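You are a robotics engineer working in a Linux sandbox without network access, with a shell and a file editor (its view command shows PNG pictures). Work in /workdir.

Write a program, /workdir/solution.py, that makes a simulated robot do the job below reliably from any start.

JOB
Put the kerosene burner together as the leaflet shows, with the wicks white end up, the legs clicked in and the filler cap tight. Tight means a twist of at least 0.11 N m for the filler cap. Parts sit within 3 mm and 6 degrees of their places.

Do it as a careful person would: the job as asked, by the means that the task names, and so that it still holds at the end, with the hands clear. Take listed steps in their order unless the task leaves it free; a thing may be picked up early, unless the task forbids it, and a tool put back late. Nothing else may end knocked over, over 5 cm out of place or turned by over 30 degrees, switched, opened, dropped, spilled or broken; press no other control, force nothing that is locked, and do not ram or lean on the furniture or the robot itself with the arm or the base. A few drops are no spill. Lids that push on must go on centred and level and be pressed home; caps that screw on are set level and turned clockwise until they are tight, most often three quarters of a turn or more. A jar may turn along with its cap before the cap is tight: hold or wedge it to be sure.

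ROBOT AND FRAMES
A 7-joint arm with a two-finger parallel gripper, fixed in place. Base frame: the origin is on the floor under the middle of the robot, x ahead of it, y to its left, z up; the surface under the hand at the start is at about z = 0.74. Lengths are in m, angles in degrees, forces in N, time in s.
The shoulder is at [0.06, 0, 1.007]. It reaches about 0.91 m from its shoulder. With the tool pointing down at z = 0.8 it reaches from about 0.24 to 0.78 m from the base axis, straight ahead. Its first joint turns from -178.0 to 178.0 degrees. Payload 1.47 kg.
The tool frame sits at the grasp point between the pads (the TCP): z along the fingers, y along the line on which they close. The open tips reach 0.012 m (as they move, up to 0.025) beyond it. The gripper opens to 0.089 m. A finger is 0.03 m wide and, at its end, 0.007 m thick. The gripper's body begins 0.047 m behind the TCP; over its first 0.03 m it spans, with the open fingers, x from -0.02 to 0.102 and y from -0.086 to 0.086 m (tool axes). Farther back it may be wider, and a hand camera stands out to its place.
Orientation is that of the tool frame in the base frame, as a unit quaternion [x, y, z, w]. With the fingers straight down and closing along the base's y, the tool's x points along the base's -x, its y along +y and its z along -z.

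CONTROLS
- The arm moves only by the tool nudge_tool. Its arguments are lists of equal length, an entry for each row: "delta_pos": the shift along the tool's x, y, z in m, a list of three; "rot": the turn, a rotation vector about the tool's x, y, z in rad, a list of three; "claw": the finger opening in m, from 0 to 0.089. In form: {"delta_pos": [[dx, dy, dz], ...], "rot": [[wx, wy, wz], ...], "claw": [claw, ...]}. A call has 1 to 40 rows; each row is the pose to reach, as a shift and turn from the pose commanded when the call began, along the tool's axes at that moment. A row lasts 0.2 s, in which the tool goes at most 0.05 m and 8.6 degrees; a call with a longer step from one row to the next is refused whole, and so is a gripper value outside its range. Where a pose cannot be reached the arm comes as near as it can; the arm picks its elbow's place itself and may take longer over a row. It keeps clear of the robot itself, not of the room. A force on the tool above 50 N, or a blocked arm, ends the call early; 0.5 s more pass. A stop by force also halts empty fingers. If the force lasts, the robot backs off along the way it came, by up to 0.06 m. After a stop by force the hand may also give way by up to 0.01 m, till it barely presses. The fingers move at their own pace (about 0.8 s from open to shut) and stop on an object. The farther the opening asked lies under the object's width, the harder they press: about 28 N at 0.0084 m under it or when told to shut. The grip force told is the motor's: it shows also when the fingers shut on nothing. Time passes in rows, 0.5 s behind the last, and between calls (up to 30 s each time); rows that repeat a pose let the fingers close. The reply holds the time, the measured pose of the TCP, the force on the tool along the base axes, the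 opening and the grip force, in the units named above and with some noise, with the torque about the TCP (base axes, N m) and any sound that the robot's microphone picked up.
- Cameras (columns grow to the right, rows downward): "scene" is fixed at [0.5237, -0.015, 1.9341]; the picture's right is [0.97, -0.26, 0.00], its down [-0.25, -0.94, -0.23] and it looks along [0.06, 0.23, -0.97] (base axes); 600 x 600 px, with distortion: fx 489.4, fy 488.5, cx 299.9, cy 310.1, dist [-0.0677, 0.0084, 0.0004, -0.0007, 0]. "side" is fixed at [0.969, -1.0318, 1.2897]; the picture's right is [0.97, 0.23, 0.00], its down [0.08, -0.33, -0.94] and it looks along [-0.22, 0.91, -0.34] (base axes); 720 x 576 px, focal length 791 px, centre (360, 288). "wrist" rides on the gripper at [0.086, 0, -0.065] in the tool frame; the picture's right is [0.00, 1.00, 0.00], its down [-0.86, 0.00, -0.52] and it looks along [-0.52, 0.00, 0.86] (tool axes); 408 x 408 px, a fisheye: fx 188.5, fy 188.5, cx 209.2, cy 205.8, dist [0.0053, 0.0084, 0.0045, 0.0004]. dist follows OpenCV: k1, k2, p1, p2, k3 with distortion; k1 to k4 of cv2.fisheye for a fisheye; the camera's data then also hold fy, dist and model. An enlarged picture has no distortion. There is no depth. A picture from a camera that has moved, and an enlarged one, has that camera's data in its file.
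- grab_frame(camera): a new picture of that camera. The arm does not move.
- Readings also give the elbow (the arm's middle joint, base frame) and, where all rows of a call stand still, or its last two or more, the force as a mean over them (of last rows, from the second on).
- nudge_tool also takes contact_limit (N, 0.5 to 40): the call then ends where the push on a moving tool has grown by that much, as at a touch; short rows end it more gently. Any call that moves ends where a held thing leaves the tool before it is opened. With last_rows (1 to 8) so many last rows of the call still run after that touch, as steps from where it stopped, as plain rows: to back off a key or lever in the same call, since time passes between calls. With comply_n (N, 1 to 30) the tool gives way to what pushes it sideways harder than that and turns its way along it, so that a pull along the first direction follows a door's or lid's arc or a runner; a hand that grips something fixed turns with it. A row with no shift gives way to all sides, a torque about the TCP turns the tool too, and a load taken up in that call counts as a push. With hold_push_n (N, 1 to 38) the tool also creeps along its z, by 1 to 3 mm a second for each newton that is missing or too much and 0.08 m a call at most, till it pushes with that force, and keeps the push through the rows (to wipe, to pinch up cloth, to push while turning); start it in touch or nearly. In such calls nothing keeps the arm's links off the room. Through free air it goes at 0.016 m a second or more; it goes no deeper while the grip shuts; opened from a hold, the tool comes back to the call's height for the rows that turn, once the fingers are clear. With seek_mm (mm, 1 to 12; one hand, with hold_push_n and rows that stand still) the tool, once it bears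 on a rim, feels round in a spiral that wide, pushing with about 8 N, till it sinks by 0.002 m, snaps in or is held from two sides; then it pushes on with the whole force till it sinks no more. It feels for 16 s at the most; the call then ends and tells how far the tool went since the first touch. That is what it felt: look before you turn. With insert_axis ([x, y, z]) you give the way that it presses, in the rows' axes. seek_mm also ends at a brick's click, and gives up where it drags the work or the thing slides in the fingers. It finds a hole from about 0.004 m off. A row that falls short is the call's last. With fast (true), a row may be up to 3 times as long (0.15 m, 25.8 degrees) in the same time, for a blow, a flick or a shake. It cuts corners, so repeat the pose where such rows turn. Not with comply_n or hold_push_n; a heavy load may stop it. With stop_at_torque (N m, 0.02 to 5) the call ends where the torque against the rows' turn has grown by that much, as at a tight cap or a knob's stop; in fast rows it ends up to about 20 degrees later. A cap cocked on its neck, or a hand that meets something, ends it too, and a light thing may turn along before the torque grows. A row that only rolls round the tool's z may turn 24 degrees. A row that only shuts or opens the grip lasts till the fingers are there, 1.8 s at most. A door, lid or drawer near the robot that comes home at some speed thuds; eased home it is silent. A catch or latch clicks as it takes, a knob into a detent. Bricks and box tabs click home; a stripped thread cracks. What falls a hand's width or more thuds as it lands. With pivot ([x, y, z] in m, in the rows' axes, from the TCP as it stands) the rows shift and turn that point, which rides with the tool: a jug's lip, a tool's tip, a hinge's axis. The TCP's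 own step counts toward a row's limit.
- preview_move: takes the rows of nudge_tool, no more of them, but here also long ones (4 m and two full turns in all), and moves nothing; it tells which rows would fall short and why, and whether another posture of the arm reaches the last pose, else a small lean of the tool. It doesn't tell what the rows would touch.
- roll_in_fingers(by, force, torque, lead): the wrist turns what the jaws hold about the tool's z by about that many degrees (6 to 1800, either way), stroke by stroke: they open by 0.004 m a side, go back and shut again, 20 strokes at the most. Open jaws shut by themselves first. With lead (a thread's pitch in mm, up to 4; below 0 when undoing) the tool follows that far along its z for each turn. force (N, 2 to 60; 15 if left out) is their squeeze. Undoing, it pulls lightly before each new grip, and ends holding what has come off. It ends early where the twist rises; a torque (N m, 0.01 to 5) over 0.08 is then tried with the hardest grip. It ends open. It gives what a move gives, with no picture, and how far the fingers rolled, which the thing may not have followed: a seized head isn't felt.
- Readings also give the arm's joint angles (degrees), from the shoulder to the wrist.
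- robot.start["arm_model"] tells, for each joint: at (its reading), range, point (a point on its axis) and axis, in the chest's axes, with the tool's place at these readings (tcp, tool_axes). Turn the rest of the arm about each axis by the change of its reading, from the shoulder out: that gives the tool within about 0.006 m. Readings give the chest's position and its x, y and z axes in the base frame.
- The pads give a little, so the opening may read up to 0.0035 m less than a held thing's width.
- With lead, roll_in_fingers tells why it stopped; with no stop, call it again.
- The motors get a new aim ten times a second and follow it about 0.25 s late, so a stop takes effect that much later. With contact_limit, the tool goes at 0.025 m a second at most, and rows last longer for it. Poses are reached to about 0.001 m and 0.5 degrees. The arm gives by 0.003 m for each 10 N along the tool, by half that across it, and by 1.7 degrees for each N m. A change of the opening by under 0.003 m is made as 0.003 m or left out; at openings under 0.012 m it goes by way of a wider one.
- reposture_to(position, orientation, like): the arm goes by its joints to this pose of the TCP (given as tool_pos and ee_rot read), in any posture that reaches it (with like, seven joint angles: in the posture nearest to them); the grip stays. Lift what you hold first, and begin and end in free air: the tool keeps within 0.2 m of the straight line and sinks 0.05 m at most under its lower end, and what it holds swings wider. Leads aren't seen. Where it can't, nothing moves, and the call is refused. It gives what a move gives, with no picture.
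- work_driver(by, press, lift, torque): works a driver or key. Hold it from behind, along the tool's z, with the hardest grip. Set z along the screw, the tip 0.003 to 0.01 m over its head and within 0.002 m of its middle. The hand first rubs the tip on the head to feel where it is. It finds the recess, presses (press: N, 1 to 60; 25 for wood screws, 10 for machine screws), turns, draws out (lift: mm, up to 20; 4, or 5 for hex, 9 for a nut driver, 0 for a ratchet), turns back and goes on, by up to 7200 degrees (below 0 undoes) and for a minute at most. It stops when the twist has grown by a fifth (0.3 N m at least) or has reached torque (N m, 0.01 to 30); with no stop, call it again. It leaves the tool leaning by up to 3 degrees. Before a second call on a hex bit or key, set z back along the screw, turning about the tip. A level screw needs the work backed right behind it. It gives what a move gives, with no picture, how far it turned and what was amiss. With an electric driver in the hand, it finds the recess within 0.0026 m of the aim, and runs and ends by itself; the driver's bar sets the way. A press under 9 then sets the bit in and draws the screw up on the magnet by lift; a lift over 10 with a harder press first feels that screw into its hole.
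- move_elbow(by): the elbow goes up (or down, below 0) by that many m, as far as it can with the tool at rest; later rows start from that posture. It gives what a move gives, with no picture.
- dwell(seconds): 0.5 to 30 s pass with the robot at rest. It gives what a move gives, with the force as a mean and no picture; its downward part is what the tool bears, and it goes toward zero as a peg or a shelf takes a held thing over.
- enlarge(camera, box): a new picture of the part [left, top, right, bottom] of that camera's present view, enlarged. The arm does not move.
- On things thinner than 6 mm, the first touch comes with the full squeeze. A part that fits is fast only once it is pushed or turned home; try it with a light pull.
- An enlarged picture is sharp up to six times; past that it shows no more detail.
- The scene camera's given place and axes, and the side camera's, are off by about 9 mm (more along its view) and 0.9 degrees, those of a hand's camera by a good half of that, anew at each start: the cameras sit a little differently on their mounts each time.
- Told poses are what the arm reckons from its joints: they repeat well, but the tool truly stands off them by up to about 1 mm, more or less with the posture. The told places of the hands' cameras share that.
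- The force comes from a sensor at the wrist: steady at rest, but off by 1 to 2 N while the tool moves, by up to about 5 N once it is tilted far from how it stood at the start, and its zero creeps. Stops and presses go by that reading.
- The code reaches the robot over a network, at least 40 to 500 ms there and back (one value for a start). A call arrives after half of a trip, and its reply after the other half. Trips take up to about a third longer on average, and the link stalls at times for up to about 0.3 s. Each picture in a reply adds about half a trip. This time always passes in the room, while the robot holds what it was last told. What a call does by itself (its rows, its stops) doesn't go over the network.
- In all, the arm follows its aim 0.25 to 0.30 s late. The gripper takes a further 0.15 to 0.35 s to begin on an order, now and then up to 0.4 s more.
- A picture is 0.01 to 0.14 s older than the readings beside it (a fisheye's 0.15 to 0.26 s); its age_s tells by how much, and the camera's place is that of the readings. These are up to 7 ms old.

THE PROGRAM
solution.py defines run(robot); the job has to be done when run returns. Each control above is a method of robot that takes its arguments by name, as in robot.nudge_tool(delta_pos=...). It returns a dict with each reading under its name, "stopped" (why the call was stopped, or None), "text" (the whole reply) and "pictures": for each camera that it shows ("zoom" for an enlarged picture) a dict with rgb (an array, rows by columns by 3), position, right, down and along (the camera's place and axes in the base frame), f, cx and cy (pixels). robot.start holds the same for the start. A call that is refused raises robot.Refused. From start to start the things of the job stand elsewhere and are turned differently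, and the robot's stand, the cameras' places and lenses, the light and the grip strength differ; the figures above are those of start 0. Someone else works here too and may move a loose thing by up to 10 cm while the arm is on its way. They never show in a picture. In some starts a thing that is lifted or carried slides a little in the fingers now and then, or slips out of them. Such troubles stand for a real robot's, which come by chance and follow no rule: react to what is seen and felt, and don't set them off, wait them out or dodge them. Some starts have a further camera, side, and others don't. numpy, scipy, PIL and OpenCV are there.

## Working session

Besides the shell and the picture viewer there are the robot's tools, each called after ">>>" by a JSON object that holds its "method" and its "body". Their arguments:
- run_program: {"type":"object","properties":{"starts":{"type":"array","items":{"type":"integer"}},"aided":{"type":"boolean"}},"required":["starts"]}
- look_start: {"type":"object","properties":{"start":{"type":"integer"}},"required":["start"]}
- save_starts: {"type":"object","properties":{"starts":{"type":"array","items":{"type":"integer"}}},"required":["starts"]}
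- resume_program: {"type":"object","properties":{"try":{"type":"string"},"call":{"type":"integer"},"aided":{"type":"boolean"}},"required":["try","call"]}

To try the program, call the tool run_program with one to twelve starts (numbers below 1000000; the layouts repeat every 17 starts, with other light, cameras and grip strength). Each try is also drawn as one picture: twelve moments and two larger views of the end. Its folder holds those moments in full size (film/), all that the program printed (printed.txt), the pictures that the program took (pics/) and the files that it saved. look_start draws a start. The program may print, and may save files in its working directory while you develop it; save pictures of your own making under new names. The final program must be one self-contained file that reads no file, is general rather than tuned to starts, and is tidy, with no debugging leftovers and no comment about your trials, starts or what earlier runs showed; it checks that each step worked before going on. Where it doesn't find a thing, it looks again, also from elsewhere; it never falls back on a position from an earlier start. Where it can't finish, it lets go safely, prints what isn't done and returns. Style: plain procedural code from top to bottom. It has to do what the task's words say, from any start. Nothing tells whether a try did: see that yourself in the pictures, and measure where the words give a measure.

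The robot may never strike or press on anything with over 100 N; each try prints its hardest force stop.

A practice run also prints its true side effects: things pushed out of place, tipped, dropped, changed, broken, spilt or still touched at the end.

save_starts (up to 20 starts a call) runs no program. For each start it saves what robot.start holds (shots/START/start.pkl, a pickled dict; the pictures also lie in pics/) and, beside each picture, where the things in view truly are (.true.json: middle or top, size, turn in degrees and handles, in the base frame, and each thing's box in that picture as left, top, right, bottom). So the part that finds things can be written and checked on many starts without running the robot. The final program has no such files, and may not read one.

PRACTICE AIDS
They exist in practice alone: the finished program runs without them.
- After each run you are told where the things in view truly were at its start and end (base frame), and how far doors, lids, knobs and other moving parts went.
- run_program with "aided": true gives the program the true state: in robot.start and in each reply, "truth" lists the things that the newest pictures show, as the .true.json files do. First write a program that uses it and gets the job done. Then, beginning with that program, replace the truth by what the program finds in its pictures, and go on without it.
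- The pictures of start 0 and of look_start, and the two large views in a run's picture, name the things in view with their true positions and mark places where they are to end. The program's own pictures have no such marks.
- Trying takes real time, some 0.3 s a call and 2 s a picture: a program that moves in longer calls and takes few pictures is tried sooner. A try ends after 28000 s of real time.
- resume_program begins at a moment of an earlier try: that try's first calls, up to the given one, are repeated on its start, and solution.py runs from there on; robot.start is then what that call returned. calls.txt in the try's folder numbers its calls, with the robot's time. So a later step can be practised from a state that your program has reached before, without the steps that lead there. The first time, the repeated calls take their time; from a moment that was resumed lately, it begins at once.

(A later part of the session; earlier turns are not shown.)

```bash
cd /workdir && cat src/c_vision.py
```

```text
# ---------------------------------------------------------------- pictures

TINTS = {'wood': (0, 0), 'grey': (-0.27, 0.32), 'blue': (-0.6, 0.7), 'yellow': (-0.03, -0.62), 'red': (0.52, 0.3)}


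def view_of(picture, tool=None, opening=0.0):
    """A pinhole view. With a tool pose it is the hand camera's, corrected for how that sits on its mount."""
    axes = turn(turn_vector(np.column_stack([picture['right'], picture['down'], picture['along']])))
    view = Bag(told=pose(picture['position'], axes), f=picture['f'], tool=tool, opening=opening, maps={},
               centre=np.array([picture['cx'], picture['cy']]) - 0.5,
               image=cv2.GaussianBlur(picture['rgb'].astype(np.float32), (0, 0), 0.8))
    view.frame = view.told
    if tool is not None:
        view.frame, view.tones = view.told @ S.mount, 20 * np.sqrt(view.image + 10)
    return view


def project(view, points, frame=None):
    frame = view.frame if frame is None else frame
    local = (points - frame[:3, 3]) @ frame[:3, :3]
    depth = np.maximum(local[:, 2], 0.01)
    return local[:, :2] / depth[:, None] * view.f + view.centre, depth


def tints(image):
    """Red over green, blue over green and lightness, all as logarithms."""
    log = np.log(image + 4)
    return np.dstack([log[..., 0] - log[..., 1], log[..., 2] - log[..., 1], log.mean(axis=2)])


def table_tint(view):
    tint = tints(view.image[::3, ::3]).reshape(-1, 3)
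    warmth = tint[:, 0] - tint[:, 1]
    wood = tint[(warmth > 0.35) & (warmth < 0.85) & (tint[:, 0] > 0.08)]
    return np.median(wood, axis=0) if len(wood) > 50 else np.array([0.27, -0.3, 4.5])


def colour_maps(view):
    """Each pixel's shares in the colours of TINTS, and its lightness and blueness against the table's."""
    base = table_tint(view)
    if view.tool is not None and S.hand_tint is not None:
        base[:2] = S.hand_tint
    red, blue, light = cv2.split(tints(view.image) - base.astype(np.float32))
    maps = {name: np.exp(-np.minimum(((red - a) ** 2 + (blue - b) ** 2) / 0.06, 80)) for name, (a, b) in TINTS.items()}
    total = sum(maps.values())
    for share in maps.values():
        share /= total
    return dict(maps, light=light, blueness=blue)


def feature(view, name, pixels_per_mm=1.0):
    """How much each pixel looks like a colour or a small feature, from 0 to 1."""
    def lens(mm):
        return cv2.getStructuringElement(cv2.MORPH_ELLIPSE, (2 * int(mm * pixels_per_mm / 2 + 1) + 1,) * 2)

    def pits():
        return np.clip(cv2.morphologyEx(maps['light'], cv2.MORPH_BLACKHAT, lens(16)) / 0.5, 0, 1)

    maps = view.maps = view.maps or colour_maps(view)
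    if name in maps:
        return maps[name]
    if name == 'print':
        return 2 * cv2.blur(pits() * (1 - maps['wood']), lens(30).shape)
    recipes = {
        'dark': lambda: np.minimum(-maps['light'] / 0.6, 1) * (1 - maps['blue']),
        'white': lambda: np.minimum(maps['light'] / 0.6 + 1, 1) * maps['grey'],
        'cool': lambda: maps['blueness'] / 0.5,
        'pale': lambda: maps['blueness'] / 0.2,
        'brass': lambda: -maps['blueness'] / 0.3,
        'fitting': lambda: maps['yellow'] + maps['red'] + 0.7 * maps['wood'],
        'ridge': lambda: cv2.morphologyEx(np.log(view.image[..., 2] + 10), cv2.MORPH_TOPHAT, lens(4)) / 0.2,
        'pit': pits,
    }
    return np.clip(recipes[name](), 0, 1)


def silhouette(view, points):
    mask = np.zeros(view.image.shape[:2], np.uint8)
    pixels = np.clip(project(view, points)[0], -5000, 5000)
    cv2.fillConvexPoly(mask, cv2.convexHull(pixels.astype(np.int32)), 1)
    return mask


def scan(view, model, middle, span, count=1, free=None, yaws=None):
    """The best (score, pose) pairs of a thing that stands on the table within span of middle."""
    scale = view.f / np.linalg.norm(view.frame[:3, 3] - (middle[0], middle[1], S.table + 0.05)) / 1000
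    grid, half = model.grid, int(span / model.grid)
    pad = int(max(np.hypot(p[:, 0], p[:, 1]).max() for _, p, _ in model.marks) / grid) + 2
    side, corner = 2 * half + 1, np.array(middle[:2]) - (half + pad) * grid
    lens = np.array([[view.f, 0, view.centre[0]], [0, view.f, view.centre[1]], [0, 0, 1]]) @ view.frame[:3, :3].T
    layers = {}
    for name, points, _ in model.marks:
        image = cv2.GaussianBlur(feature(view, name, scale), (0, 0), max(0.3, 400 * grid * scale))
        if free is not None:
            image = image * free
        for z in set(points[:, 2]):
            origin = np.array([*corner, S.table + model.foot + z]) - view.frame[:3, 3]
            plane = lens @ np.column_stack([(grid, 0, 0), (0, grid, 0), origin])
            layers[name, z] = cv2.warpPerspective(image, plane, (side + 2 * pad,) * 2,
                                                  flags=cv2.INTER_LINEAR | cv2.WARP_INVERSE_MAP)
    best, best_yaw = np.full((side, side), -9, np.float32), np.zeros((side, side), np.float32)
    for yaw in model.yaws if yaws is None else yaws:
        score = np.zeros((side, side), np.float32)
        for name, points, weight in model.marks:
            cells = np.rint(points @ turn(yaw * UP)[:2].T / grid).astype(int) + pad
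            score += np.float32(weight / len(points)) * sum(
                layers[name, z][j:j + side, i:i + side] for (i, j), z in zip(cells, points[:, 2]))
        best_yaw[score > best] = yaw
        best = np.maximum(best, score)
    best[np.hypot(*np.mgrid[-half:half + 1, -half:half + 1]) > half] = -9
    found = []
    for _ in range(count):
        j, i = np.unravel_index(best.argmax(), best.shape)
        x, y = corner + (np.array([i, j]) + pad) * grid
        found.append((float(best[j, i]), upright(x, y, S.table + model.foot, float(best_yaw[j, i]))))
        cv2.circle(best, (int(i), int(j)), int(min(0.02, 2.5 * model.radius) / grid), -9, -1)
    return found


def hull_points(kind, frame):
    return carry_points(frame, np.concatenate([circle(outer + 0.004, 16, x, y, z)
                                               for x, y, _, outer, low, high in SHAPES[kind].drums
                                               for z in (low, high)]))


def board_points(frame):
    return carry_points(frame, [(side * (BOARD_HALF + 0.015), y, z) for side in (-1, 1) for y, z in
                                ((-0.008, 0), (BOARD_BACK + 0.02, 0), (BOARD_BACK, BOARD_TOP + 0.02))])


def stitch(tiles):
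    """One picture out of enlarged parts of the same camera's view."""
    f = min(tile['f'] for tile in tiles)
    corners = np.array([(np.array(edge) - (tile['cx'], tile['cy'])) * f / tile['f']
                        for tile in tiles for edge in ((0, 0), tile['rgb'].shape[1::-1])])
    centre, size = -corners.min(axis=0), np.ptp(corners, axis=0).astype(int)
    whole = np.zeros((size[1], size[0], 3), np.uint8)
    for tile in tiles:
        k = f / tile['f']
        shift = centre - 0.5 - k * (np.array([tile['cx'], tile['cy']]) - 0.5)
        cv2.warpAffine(tile['rgb'], np.array([[k, 0, shift[0]], [0, k, shift[1]]]), whole.shape[1::-1], whole,
                       cv2.INTER_CUBIC, cv2.BORDER_TRANSPARENT)
    return dict(tiles[0], rgb=whole, f=f, cx=centre[0], cy=centre[1])


def coarse(model, grid):
    return Bag(**dict(vars(model), grid=grid))


def cluster(found, count):
    """The best count of the (score, pose) pairs that stand together in one holder."""
    groups = [[pair for pair in found if apart(pair[1], frame) < 0.11][:count] for _, frame in found]
    return max(groups, key=lambda group: sum(score for score, _ in group), default=[])


def read_overview(view, middle, counts, yaws):
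    """The tank, the leaflet and the loose parts, as (kind, pose) pairs, that a view of the whole table shows."""
    tank = scan(view, coarse(SHAPES['tank'], 0.006), middle, 0.6, yaws=[0])[0][1]
    score, tank = scan(view, SHAPES['tank'], tank[:2, 3], 0.02, yaws=yaws)[0]
    if score < SHAPES['tank'].enough:
        return None, None, []
    free = 1 - silhouette(view, hull_points('tank', tank))
    board = scan(view, BOARD, tank[:2, 3], 0.6, 1, free, BOARD.yaws + bearing(tank[:2, 3]))[0][1]
    free &= 1 - silhouette(view, board_points(board))
    things = []
    for kind, count in counts.items():
        found = scan(view, SHAPES[kind], tank[:2, 3], 0.68, 2 * count, free) if count else []
        for score, frame in cluster(found, count):
            if score > 0.6 * SHAPES[kind].enough:
                things.append((kind, frame))
                free &= 1 - silhouette(view, hull_points(kind, frame))
    return tank, board, things


# ---------------------------------------------------------------- outlines

def outline(kind, frame, view):
    """Points on a thing's edges, their directions and wall half widths, in the thing's own frame."""
    model, eye = SHAPES[kind], (inverse(frame) @ view.frame)[:3, 3]
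    points, directions, walls = [], [], []

    def add(where, along, wall=0.0):
        points.append(where)
        directions.append(np.broadcast_to(along, where.shape))
        walls.append(np.full(len(where), wall))

    for x, y, z, radius, wall in model.rims:
        count = int(np.clip(radius * 1800, 20, 90))
        add(circle(radius, count, x, y, z), np.cross(UP, circle(1, count)), wall)
    for x, y, radius, low, high in model.flanks:
        spread = np.arccos(min(1, radius / max(1e-6, np.hypot(eye[0] - x, eye[1] - y))))
        for side in (spread, -spread) if spread > 0.3 else ():
            dx, dy = polar(radius, np.arctan2(eye[1] - y, eye[0] - x) + side)
            add(axis_points(low, high, int((high - low) / 0.009) + 2) + (x + dx, y + dy, 0), UP)
    for start, end in model.bars:
        add(np.linspace(start, end, 14), (end - start) / np.linalg.norm(end - start))
    return np.concatenate(points), np.concatenate(directions), np.concatenate(walls)


def hidden(points, view, things):
    """Which points the fingers or the given (kind, pose) pairs cover in a view."""
    def slab(start, ray, low, high):
        ray = np.where(abs(ray) < 1e-9, 1e-9, ray)
        first, second = (low - start) / ray, (high - start) / ray
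        return np.minimum(first, second), np.maximum(first, second)

    covered = np.zeros(len(points), bool)
    for kind, frame in things:
        start = carry_points(inverse(frame), points)[:, None]
        ray = carry_points(inverse(frame), view.frame[:3, 3]) - start
        x, y, inner, outer, low, high = SHAPES[kind].drums.T
        dx, dy = start[..., 0] - x, start[..., 1] - y
        speed = ray[..., 0] ** 2 + ray[..., 1] ** 2 + 1e-12
        nearest = -(dx * ray[..., 0] + dy * ray[..., 1]) / speed
        miss = dx ** 2 + dy ** 2 - nearest ** 2 * speed
        body = np.sqrt(np.maximum((outer - 0.0003) ** 2 - miss, 0) / speed)
        bore = np.sqrt(np.maximum((inner + 0.0008) ** 2 - miss, 0) / speed) * (inner > 0)
        enter, leave = slab(start[..., 2], ray[..., 2], low + 0.0004, high - 0.0012)
        enter = np.maximum(np.maximum(enter, nearest - body), 0)
        leave = np.minimum(np.minimum(leave, nearest + body), 1)
        covered |= ((enter < leave) & ((enter < nearest - bore) | (leave > nearest + bore))).any(axis=1)
    if view.tool is not None:
        start = carry_points(inverse(view.tool), points)[:, None]
        ray = carry_points(inverse(view.tool), view.frame[:3, 3]) - start
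        boxes = hand_boxes(view.opening)
        enter, leave = slab(start, ray, boxes[:, 0] - 0.001, boxes[:, 1] + 0.001)
        covered |= (np.maximum(enter.max(axis=2), 0) < np.minimum(leave.min(axis=2), 1)).any(axis=1)
    return covered


def edges_in_sight(view, kind, frame, others, floor):
    """The outline points that a view should show: own place, pixel, normal, wall half width, pixels per m."""
    local, directions, walls = outline(kind, frame, view)
    points = carry_points(frame, local)
    pixels, depth = project(view, points)
    along = project(view, points + directions @ frame[:3, :3].T * 1e-4)[0] - pixels
    normal = along[:, ::-1] * (1, -1) / (np.linalg.norm(along, axis=1, keepdims=True) + 1e-12)
    keep = (pixels > 5).all(axis=1) & (pixels < np.array(view.image.shape[1::-1]) - 6).all(axis=1)
    keep &= (points[:, 2] > floor) & ~hidden(points, view, [(kind, frame), *others])
    return local[keep], pixels[keep], normal[keep], walls[keep], view.f / depth[keep]


def sample(view, where):
    where = where.astype(np.float32)
    return cv2.remap(view.tones, where[..., 0], where[..., 1], cv2.INTER_CUBIC, borderMode=cv2.BORDER_REPLICATE)


def colour_match(view, kind, frame, others, floor):
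    """How well the colours on a thing's surface agree with a view, from 0 to 1."""
    shares = []
    for name, local in SHAPES[kind].skin:
        points = carry_points(frame, local)
        points = points[(points[:, 2] > floor) & ~hidden(points, view, [(kind, frame), *others])]
        if len(points) > 2:
            pixels = project(view, points)[0].astype(np.float32)
            shares.append(cv2.remap(feature(view, name), pixels[:, :1], pixels[:, 1:], cv2.INTER_LINEAR).mean())
    return float(min(shares, default=1.0))


def lattice(*ranges):
    """Every combination of the values for each of the three shifts and three turns."""
    return np.stack(np.meshgrid(*ranges), axis=-1).reshape(-1, 6).astype(float)


def search(view, kind, frame, changes, others, basis, floor):
    """Tries small changes of a pose, along and about the axes of basis; gives the few that lie best on edges."""
    def moved(points, some):
        return points @ turn(some[:, 3:]).transpose(0, 2, 1) + some[:, None, :3]

    def merits(some):
        pixels = project(view, carry_points(basis, moved(arms, some).reshape(-1, 3)))[0].reshape(len(some), -1, 2)
        before, after = sample(view, pixels - across), sample(view, pixels + across)
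        strength = np.linalg.norm(after - before, axis=2)
        if walls.any():
            crest = sample(view, pixels[:, walls > 0])
            rise = ((crest - before[:, walls > 0]) * (crest - after[:, walls > 0])).sum(axis=2)
            strength[:, walls > 0] = np.sqrt(np.maximum(rise, 0))
        return (strength / (strength + 12)).mean(axis=1)

    local, _, normal, walls, scale = edges_in_sight(view, kind, frame, others, floor)
    if len(local) < 8:
        return []
    arms = carry_points(inverse(basis) @ frame, local)
    across = normal * np.maximum(1.2 + (walls > 0), (0.0004 + walls) * scale)[:, None]
    merit = np.concatenate([merits(changes[first:first + 100]) for first in range(0, len(changes), 100)])
    places, found = moved(arms[::len(arms) // 40 + 1], changes), []
    for _ in range(3):
        best = merit.argmax()
        found.append(basis @ pose(changes[best, :3], turn(changes[best, 3:])) @ inverse(basis) @ frame)
        merit[np.linalg.norm(places - places[best], axis=2).max(axis=1) < 0.0018] = 0
    return found


def match_edges(view, kind, frame, others, reach, floor=0.0):
    """Seeks the picture's edge within reach (m) of each outline point that should be in sight."""
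    local, pixels, normal, walls, scale = edges_in_sight(view, kind, frame, others, floor)
    if len(local) < 8:
        return None
    step = max(0.5, np.median(scale) * 0.00012)
    window = np.maximum(reach * scale, 2.0)[:, None]
    wall = np.rint(np.maximum(walls * scale, 1.4) / step).astype(int) * (walls > 0)
    half = int(window.max() / step) + wall.max() + 3
    offsets = np.arange(-half, half + 1) * step
    where = pixels[:, None] + normal[:, None] * offsets[:, None]
    aside = normal[:, None, ::-1] * (3 * step, -3 * step)
    slope = np.gradient(sum(sample(view, where + k * aside) for k in (-1, 0, 1)), axis=1) * 2 / 3
    rows, columns = np.arange(len(pixels))[:, None], np.arange(len(offsets))
    product = (slope[rows, np.maximum(columns - wall[:, None], 0)]
               * slope[rows, np.minimum(columns + wall[:, None], len(offsets) - 1)]).sum(axis=2)
    strength = np.sqrt(np.maximum(np.where(wall[:, None] > 0, -product, product), 0))
    left, middle, right = strength[:, :-2], strength[:, 1:-1], strength[:, 2:]
    offsets = offsets[1:-1]
    merit = (np.minimum(middle, 25) * ((middle > left) & (middle >= right) & (abs(offsets) <= window))
             * np.exp(-1.2 * (offsets / window) ** 2))
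    pick = (rows[:, 0], merit.argmax(axis=1))
    bend = np.minimum(left[pick] - 2 * middle[pick] + right[pick], -1e-6)
    offset = offsets[pick[1]] + step * np.clip(0.5 * (left[pick] - right[pick]) / bend, -0.5, 0.5)
    found = (merit[pick] > 0) & (middle[pick] > 3.5)
    close = found & (abs(offset) < np.maximum(0.8, 0.0004 * scale))
    return Bag(local=local[found], pixel=(pixels + normal * offset[:, None])[found], normal=normal[found],
               weight=np.minimum(middle[pick][found] / 10, 1), support=close.sum() / max(len(pixels) + 4, 30))


def edge_misfit(view, match, frame, camera=None):
    """Distances (m) between the matched edges and the outline, and how they grow as its points move."""
    camera = view.frame if camera is None else camera
    pixels, depth = project(view, carry_points(frame, match.local), camera)
    misfit = ((pixels - match.pixel) * match.normal).sum(axis=1) * depth / view.f
    lean = ((pixels - view.centre) * match.normal).sum(axis=1) / view.f
    return misfit, np.column_stack([match.normal, -lean]) @ camera[:3, :3].T


STANDING = (0.01, 0.01, 0.0004, 0.002, 0.002, 0.2)
NEARBY = lattice(*[np.arange(-10.2, 10.3, 0.6) / 1000] * 2, 0, 0, 0, 0)


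def fit(views, kind, frame, others=(), freedom=STANDING, basis=None, floor=0.0):
    """Moves a thing's pose on to its edges in the views; gives the pose and how well edges and colours agree, up to 1.

    freedom tells how far it may shift along and turn about the axes of basis (by default its own).
    """
    start, change, freedom = frame, np.zeros(6), np.array(freedom)
    basis = frame if basis is None else basis
    for window in (*np.geomspace(0.0016, 0.0008, 4), None):
        matches = [match_edges(view, kind, frame, others, window or 0.0008, floor) for view in views]
        if any(match is None or len(match.local) < 6 for match in matches):
            return frame, 0.0
        for _ in range(3 if window else 0):
            stiffness, pull = np.diag(freedom ** -2.0), change / freedom ** 2
            for view, match in zip(views, matches):
                misfit, gradient = edge_misfit(view, match, frame)
                gradient = gradient @ basis[:3, :3]
                arm = carry_points(inverse(basis) @ frame, match.local) - change[:3]
                jacobian = np.hstack([gradient, np.cross(arm, gradient)])
                weight = match.weight / (1 + (4 * misfit / window) ** 2) / 0.0005 ** 2
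                stiffness += jacobian.T @ (jacobian * weight[:, None])
                pull += jacobian.T @ (weight * misfit)
            change -= np.linalg.solve(stiffness, pull)
            frame = basis @ pose(change[:3], turn(change[3:])) @ inverse(basis) @ start
    return frame, np.mean([match.support * min(1, 2 * colour_match(view, kind, frame, others, floor))
                           for view, match in zip(views, matches)])


def locate(view, kind, frame, changes, others=(), freedom=STANDING, basis=None, floor=0.0, doubt=0.05):
    """The best fit at a pose or near it; one away from the pose has to be better by doubt."""
    basis = frame if basis is None else basis
    best = fit([view], kind, frame, others, freedom, basis, floor)
    bar = best[1] + doubt
    for start in search(view, kind, frame, changes, others, basis, floor):
        option = fit([view], kind, start, others, freedom, start @ inverse(frame) @ basis, floor)
        if option[1] > bar:
            best, bar = option, option[1]
    return best


PITCHES = np.radians([-36, -27, -18, -9, 9, 18, 27, 36])
PROPPED = (0.003, 0.003, 0.003, 1e-4, 0.06, 0.06)


def fit_lying(views, kind, rough, others):
    """The best (pose, agreement) of a part that lies about at a scanned place, flat or propped up at one end."""
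    half, radius = SHAPES[kind].height / 2, SHAPES[kind].radius
    rod, reach = SHAPES[kind].foot > 0, max(0.006, radius / 5)
    sight_line = views[0].frame[:3, 3] - rough[:3, 3] - radius * UP
    changes = lattice(*[np.linspace(-reach, reach, 15)] * 2, 0, 0, 0, np.linspace(-1, 1, 11) * (5 if rod else 15) * DEG)
    stances = [(0, 0)] + [(0, HOLDER_TOP), *((pitch, half * np.sin(abs(pitch))) for pitch in PITCHES)] * rod
    best, bar = (rough, 0.0), 0.0
    for view in views if rod else ():
        view.tones = tints(view.image) * np.float32((80, 80, 10))  # colour alone tells a rod from its shadow
    for pitch, rise in stances:
        for yaw in yaw_of(rough), yaw_of(rough) + (180 if rod else 90) * DEG:
            basis = upright(*(rough[:3, 3] + radius * UP + sight_line * rise / sight_line[2]), yaw)
            frame = basis @ pose(axes=turn((0, 90 * DEG - pitch, 0))) @ pose(-half * UP)
            found = locate(views[0], kind, frame, changes, others, STANDING, basis, doubt=0)[0]
            basis, freedom = found @ inverse(frame) @ basis, STANDING
            if rise:
                lifts = lattice(0, 0, np.arange(-6, 6.1) / 1000, 0, np.arange(-5, 5.1) * DEG, 0)
                found, freedom = [*search(views[1], kind, found, lifts, others, basis, 0.0), found][0], PROPPED
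            found, support = fit(views, kind, found, others, freedom, basis)
            if support - 0.08 * (rise > 0) > bar:
                best, bar = (found, support), support - 0.08 * (rise > 0)
    return best


def calibrate(views, tanks):
    """Finds how the hand camera sits, and the tank, from its apparent pose in each of several views."""
    def unpack(x):
        return pose(x[:3], turn(x[3:6])), upright(*x[6:])

    def residuals(x):
        mount, tank = unpack(x)
        misfits = [edge_misfit(view, match, tank, view.told @ mount)[0] * np.sqrt(match.weight)
                   for view, match in zip(views, matches) if match]
        return np.concatenate(misfits + [x[:6] * (0.03, 0.03, 0.03, 0.01, 0.01, 0.01)])

    x = np.array([0, 0, 0, 0, 0, 0, *np.median([tank[:3, 3] for tank in tanks], axis=0), yaw_of(tanks[0])])
    for window, spread in ((0.001, 0.003), (0.002, 0.0005), (0.0012, 0.0003), (0.0008, 0.0002)):
        matches = [match_edges(view, 'tank', tank, (), window) for view, tank in zip(views, tanks)]
        x = least_squares(residuals, x, loss='cauchy', f_scale=spread, x_scale=0.001, max_nfev=15).x
        mount, tank = unpack(x)
        tanks = [tank] * len(views)
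        for view in views:
            view.frame = view.told @ mount
    matches = [match_edges(view, 'tank', tank, (), 0.0008) for view in views]
    return mount, tank, [match.support if match else 0.0 for match in matches]
```

```bash
cd /workdir && cat src/g_steps.py
```

```text
# ---------------------------------------------------------------- taking

def hover(tool, kind, frame):
    """The pose with the finger tips a little above a part."""
    lowest = carry_points(tool, hand_points(0.03))[:, 2].min()
    return raised(tool, hull_points(kind, frame)[:, 2].max() + 0.012 - lowest)


def close_on(part, way):
    """Goes on to a loose part from close by and grips it; tells whether it is in the fingers."""
    hold, before, opening = way.hold, S.aim, S.claw
    tool = way.start @ hold.tool
    if not feel(tool, 4) or np.linalg.norm((S.at - tool)[:3, 3]) < 0.0035:
        way.grip = inverse(S.at) @ way.start
        way.grip[1, 3] = inverse(hold.tool)[1, 3]
        set_fingers(0)
        say('gripped', part.kind, str(S.reply['finger_gap']), S.reply['finger_force'], f'lean {np.arccos(-hold.tool[2, 2]) / DEG:.0f}')  #DBG
        if holding(hold.width):
            S.way, S.load = way, (part.kind, way.grip)
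            S.taken = S.load  #DBG
            S.loose = [thing for thing in S.loose if thing is not part]
            return True
        set_fingers(opening)
    say('MISSED', part.kind, (S.at - tool)[:3, 3] * 1e3)  #DBG
    move(before)
    return False


def grasp(part, way):
    """Looks closely at a standing part and grips it; tells whether it is in the fingers."""
    kind, hold = part.kind, way.hold
    spin, wide = inverse(part.frame) @ way.start, hold.width + HANDLING[kind].wide
    travel(hover(way.start @ hold.tool, kind, part.frame), min(OPEN, wide + 0.012))
    if not look_closely(part):
        return False
    way.start = part.frame @ spin
    move(hover(way.start @ hold.tool, kind, part.frame), wide)
    return close_on(part, way)


def holding(width):
    return abs(S.reply['finger_gap'] - width) < max(0.0025, 0.15 * width)


def let_go():
    """Opens the fingers a little and draws them up off the part."""
    kind, frame = S.load[0], S.at @ S.load[1]
    S.load = None
    set_fingers(S.way.hold.width + HANDLING[kind].release)
    follow(line(S.aim, raised(S.aim, 0.02), 0.006))
    move(hover(S.aim, kind, frame))


def lift():
    follow(line(S.aim, raised(S.aim, 0.02), 0.005) + glide(raised(S.aim, 0.02), raised(S.aim, 0.05)))


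def set_down(frame):
    """Stands the load on the table or in its holder, trying round about if it lands beside the hole."""
    tool = frame @ inverse(S.way.grip)
    travel(raised(tool, 0.05))
    record('down', look(np.concatenate([hull_points(S.load[0], S.at @ S.load[1]), hull_points(S.load[0], frame)])), [(S.load[0], S.at @ S.load[1]), (S.load[0], frame)])  #DBG
    for attempt in range(30 if in_holder(S.load[0], frame) else 1):
        aim = pose((*polar(0.0009 * np.sqrt(attempt), attempt * 137.5 * DEG), 0)) @ tool
        if attempt:
            follow([raised(S.aim, 0.004), raised(aim, S.aim[2, 3] + 0.004 - aim[2, 3])])
        feel(raised(aim, -0.004), 3)
        say('set down', attempt, (S.at - tool)[:3, 3] * 1e3, np.array(S.reply['joint angles']), quiet=True)  #DBG
        if S.at[2, 3] < tool[2, 3] + 0.007:
            break
    let_go()


def stand_up(part):
    """Takes a fallen part and stands it upright; the hand swivels only while its fingers point down."""
    way = plan_rising(part)
    if way is None:
        raise Mishap(f'there is no way to stand the {NAMES[part.kind]} up')
    start, end = way.start @ way.hold.tool, way.end @ way.hold.tool
    go_above(unleaned(start))
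    travel(start @ pose(-0.045 * UP), way.opening)
    if close_on(part, way):
        say('joints', np.array(S.reply['joint angles']))  #DBG
        lift()
        go_above(unleaned(start))
        go_above(unleaned(end))
        set_down(way.end)
        S.loose.append(Bag(kind=part.kind, frame=way.end))
        go_above(unleaned(end))


def slide_ring(ring):
    """Brings a ring that lies too far out for a sound grip nearer; tells whether it did."""
    way = plan_slide(ring)
    if way is None or not grasp(ring, way):
        return False
    start = raised(S.aim, 0.001)
    end = raised(way.end @ way.hold.tool, 0.001)
    follow([between(start, end, share) for share in eased(25)] + [raised(end, -0.001)], contact_limit=10)
    S.loose.append(Bag(kind='ring', frame=slid(way.start, S.at @ way.grip)))
    say('slid ring', (S.loose[-1].frame - way.start)[:2, 3] * 1e3, S.reply['stopped'])  #DBG
    let_go()
    return True


def inspect(part, seat):
    """Looks at the place of a loose part from above; gives the part of its kind that is nearest to it, or None."""
    way = plan(part, seat)
    tool = way.start @ way.hold.tool if way else pose(part.frame[:3, 3], hand_axes(bearing(part.frame[:3, 3])))
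    go_above(tool, OPEN)
    return min(look_around(part), key=lambda thing: apart(thing.frame, part.frame), default=None)


def take(kind, seat):
    """Finds a part of this kind and lifts it."""
    place, slides = SHOULDER, 0
    for _ in range(8):
        guess = min((thing for thing in S.loose if thing.kind == kind), default=None,
                    key=lambda thing: (not on_burner(thing), np.linalg.norm(thing.frame[:2, 3] - place[:2])))
        if guess is None:
            if kind not in LYING:
                break
            stand_up(find_fallen(kind))
            continue
        part = guess if on_burner(guess) else inspect(guess, seat)
        if part is None:
            S.loose = [thing for thing in S.loose if thing is not guess]
            continue
        place, way = part.frame[:3, 3], plan(part, seat)
        if apart(part.frame, guess.frame) > 0.03:
            say('moved', kind, apart(part.frame, guess.frame))  #DBG
            continue
        if kind == 'ring' and slides < 2 and (way is None or way.hold.cost > 2.6) and slide_ring(part):
            slides += 1
        elif way is None:
            raise Mishap(f'there is no way to grip the {NAMES[kind]}')
        elif grasp(part, way):
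            if not on_burner(part):
                S.homes.append((kind, way.start))
            return lift()
    raise Mishap(f'the {NAMES[kind]} was not found and taken')


# ---------------------------------------------------------------- setting on

def tool_for(height):
    """The tool pose that holds the load upright over its seat, with its foot at this height over the tank's."""
    seat = S.way.seat
    return raised(S.tank @ seat, height - seat[2, 3]) @ inverse(S.load[1])


def sight(wide):
    """Measures the tank and the load in one view; tells whether the tank is where it was."""
    kind, before = S.load[0], S.tank
    load = S.at @ S.load[1]
    whole = around(S.tank[:3, 3], 0.115, 0.06)
    middle = np.concatenate([around(S.tank[:3, 3], 0.065, 0.09)[12:],
                             around((S.tank @ S.way.seat)[:3, 3], 0.025, HANDLING[kind].entry)[12:]])
    for points in (whole if wide else middle, around(S.tank[:3, 3], 0.23)):
        view = look(np.concatenate([hull_points(kind, load), points]))
        if find_tank(view, [(kind, load)]):
            break
        record('LOST ' + kind, view, [(kind, load), ('tank', S.tank)], S.note)  #DBG
    else:
        raise Mishap('the kerosene tank is not where it was')
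    if SHAPES[kind].radius > 0.02:
        measure_load(view)
    record(('high ' if wide else 'low ') + kind, view, [(kind, S.at @ S.load[1]), ('tank', S.tank)], S.note)  #DBG
    return apart(S.tank, before) < 0.01


def bring_over():
    """Carries the load high over its seat, following the tank if that has been moved."""
    kind, hold = S.load[0], S.way.hold
    for _ in range(4):
        travel(drawn_in(overhead(tool_for(HANDLING[kind].entry), S.load), S.load))
        if sight(True):
            return
        cost, S.way.seat = plan_seat(kind, S.way.seat, hold.tool, hold.width)
        say('tank moved', cost)  #DBG
        if cost > 30:
            break
    raise Mishap(f'the {NAMES[kind]} cannot be brought over its place')


def snapped():
    """Pushes the leg that stands in its socket home; tells whether it was heard to click."""
    for limit in (18, 21):
        feel(raised(S.aim, -0.022), limit, 0.002)
        say('push', limit, f'short {((S.at @ S.load[1])[2, 3] - S.table - HANDLING["leg"].seat) * 1e3:.1f}', S.reply['wrist_force'])  #DBG
        if any(row.startswith('heard') and 'snap' in row for row in S.reply['text'].splitlines()):
            return True
    return False


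def insert():
    """Lowers the load on to its seat, trying round about if it lands on a rim."""
    kind = S.load[0]
    grip = HANDLING[kind]
    unseen_slide = min(grip.depth, 0.03) if SHAPES[kind].radius < 0.02 else 0.0
    clear = grip.entry + max(0.012, unseen_slide)
    bring_over()
    for offset in map(pose, [(0, 0, 0)] * 2 + [*circle(0.002, 5), *circle(0.0035, 8)]):
        move(tool_for(clear))
        if not sight(kind == 'spreader'):
            bring_over()
            continue
        move(offset @ tool_for(clear))
        touched = feel(offset @ tool_for(grip.seat - 0.010), 5, 0.0025)
        short = (S.at @ S.load[1])[2, 3] - S.table - grip.seat
        say('insert', kind, touched, f'short {short * 1e3:.1f}', S.reply['wrist_force'], str(S.reply['finger_gap']))  #DBG
        if touched and (snapped() if kind == 'leg' else short < (grip.entry - grip.seat) / 2):
            return
    move(tool_for(clear))
    raise Mishap(f'the {NAMES[kind]} does not go on to its place')


def misplaced(kind, seat):
    """Looks at a part that was let go on its seat; gives its pose if it sits beside it, and else None."""
    set_fingers(min(OPEN, S.claw + 0.03))
    frames = []
    for spin in (0, 50 * DEG, -100 * DEG):
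        if spin:
            axes = hand_axes(bearing(S.at[:3, 3]) + np.clip(swivel(S.aim) + spin, -150 * DEG, 150 * DEG))
            above = hover(pose((S.tank @ seat)[:3, 3], axes), kind, raised(S.tank @ seat, 0.02))
            travel(drawn_in(max(above, overhead(above), key=lambda tool: tool[2, 3])), OPEN)
            find_tank(look(around(S.tank[:3, 3], 0.15, 0.06)), [(kind, S.tank @ seat)])
        frame = find_on_seat(kind, seat)
        if frame is not None:
            if np.linalg.norm((frame - S.tank @ seat)[:3, 3]) < 0.003 and tilt_of(frame) < 3 * DEG:
                return None
            frames.append(frame)
    if not frames:
        raise Mishap(f'the {NAMES[kind]} is not seen on its place')
    return frames[0]


# ---------------------------------------------------------------- the filler cap

def twist():
    return float(S.reply['torque'][2])


def tighten_cap(seat):
    """Turns the cap clockwise, a quarter turn at a time, until it resists; tells whether it is tight."""
    grip, stroke, lead, thread = HANDLING['cap'], 90 * DEG, 0.003, 0.0056
    opening = grip.width + grip.release
    tubes = pillars(things_but())
    options = []
    for hold in holds('cap')[:8]:
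        for part in spun('cap', S.tank @ seat):
            tools = [part @ upright(0, 0, -0.005, -share * stroke) @ hold.tool for share in (0, 0.5, 1)]
            cost = hold.cost + reach_cost(tools + [raised(tool, 0.035) for tool in tools])
            if cost < min([option[0] for option in options], default=30):
                options.append((cost + max(crowding_cost(tool, opening, tubes) for tool in tools), part, hold))
    if not options:
        raise Mishap('the filler cap is out of reach')
    _, start, hold = min(options, key=lambda option: option[0])

    def at(angle, sunk):
        return start @ upright(0, 0, -min(sunk, thread), -angle) @ hold.tool

    travel(raised(at(0, 0), 0.025), opening)
    feel(at(0, 0), 4)
    sunk, tight = 0.0, False
    for _ in range(14):
        rest = twist()
        set_fingers(0)
        if not holding(grip.width):
            break
        stopped = follow([at(share * stroke, sunk + share * lead / 4) for share in np.linspace(0, 1, 24)[1:]],
                         stop_at_torque=0.16)
        say('stroke', _, stopped, f'{wrap(heading_of(at(0, 0)) - heading_of(S.at)) / DEG:.0f}', round(twist() - rest, 2), S.reply['wrist_force'], S.reply['torque'])  #DBG
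        done = wrap(heading_of(at(0, 0)) - heading_of(S.aim))
        sunk += lead * done / (2 * np.pi)
        if stopped:
            twists = []
            while len(twists) < 10 and max(twists, default=0) < 0.22:
                done += 2.5 * DEG
                follow([at(done, sunk)] * 3)
                twists.append(twist() - rest)
            say('twists', np.round(twists, 2))  #DBG
            tight = max(twists) > 0.14
            if tight:
                break
        set_fingers(opening)
        follow([at(angle, sunk) for angle in np.linspace(done, 0, 13)[1:]] + [at(0, sunk)])
    set_fingers(opening)
    move(raised(S.aim, 0.03))
    return tight


def screw_down(seat):
    """Tightens the cap that is set on the neck and looks whether it has gone down the thread."""
    home = upright(*NECK, 0.066)
    if not tighten_cap(seat) or misplaced('cap', home) is not None:
        raise Mishap('the filler cap is not tight')
    S.fitted[-1], S.tight = ('cap', home), True


# ---------------------------------------------------------------- the job

def put_on(kind, seat):
    """Takes a part and sets it on its seat, again if it comes to sit beside it."""
    for _ in range(3):
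        take(kind, seat)
        insert()
        let_go()
        frame = None if kind == 'leg' else misplaced(kind, S.way.seat)
        if frame is None:
            S.fitted.append((kind, S.way.seat))
            return
        S.loose.append(Bag(kind=kind, frame=frame))
    raise Mishap(f'the {NAMES[kind]} does not stay on its place')


def persist(step, *arguments):
    """Does a step; after a mishap it frees the hand, surveys the table anew and tries again."""
    for attempt in range(5):
        try:
            if S.load:
                set_down(S.way.start)
            if attempt or S.tank is None:
                survey(attempt // 2 % 2)
            if attempt > 1 and S.hand_tint is not None:
                search_table()
            return step(*arguments)
        except (Mishap, S.robot.Refused) as mishap:
            print(f'Mishap: {mishap}.')
            say('MISHAP', mishap)  #DBG
            keep_truth()  #DBG
    raise Mishap('it does not get any further')


def run(robot):
    """Learns the camera, sets the parts on in the leaflet's order and takes the hand clear."""
    vars(S).update(robot=robot, mount=np.eye(4), scene_error=np.eye(4), table=TABLE_HEIGHT, hand_tint=None,
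                   tank=None, board=None, loose=[], fitted=[], homes=[], load=None, claw=OPEN, tight=False)
    note(robot.start)
    S.aim = S.at.copy()
    S.camera = inverse(S.at) @ view_of(robot.start['pictures']['wrist']).told
    try:
        persist(learn_camera)
        for kind, seat in seats():
            persist(put_on, kind, seat)
            if kind == 'cap':
                persist(screw_down, seat)
        print('The burner is put together.')
    except Mishap:
        left = [f'{count} x {NAMES[kind]}' for kind, count in missing().items() if count]
        print('Not done:', ', '.join(left + ['tightening the filler cap'] * (not S.tight)))
    except Exception:  #DBG
        import traceback  #DBG
        print(traceback.format_exc()[-1200:])  #DBG
    try:
        if S.load:
            set_down(S.way.start)
        park(0)
    except (Mishap, robot.Refused) as mishap:
        print(f'The hand is not clear: {mishap}.')
    finish_log()  #DBG
```

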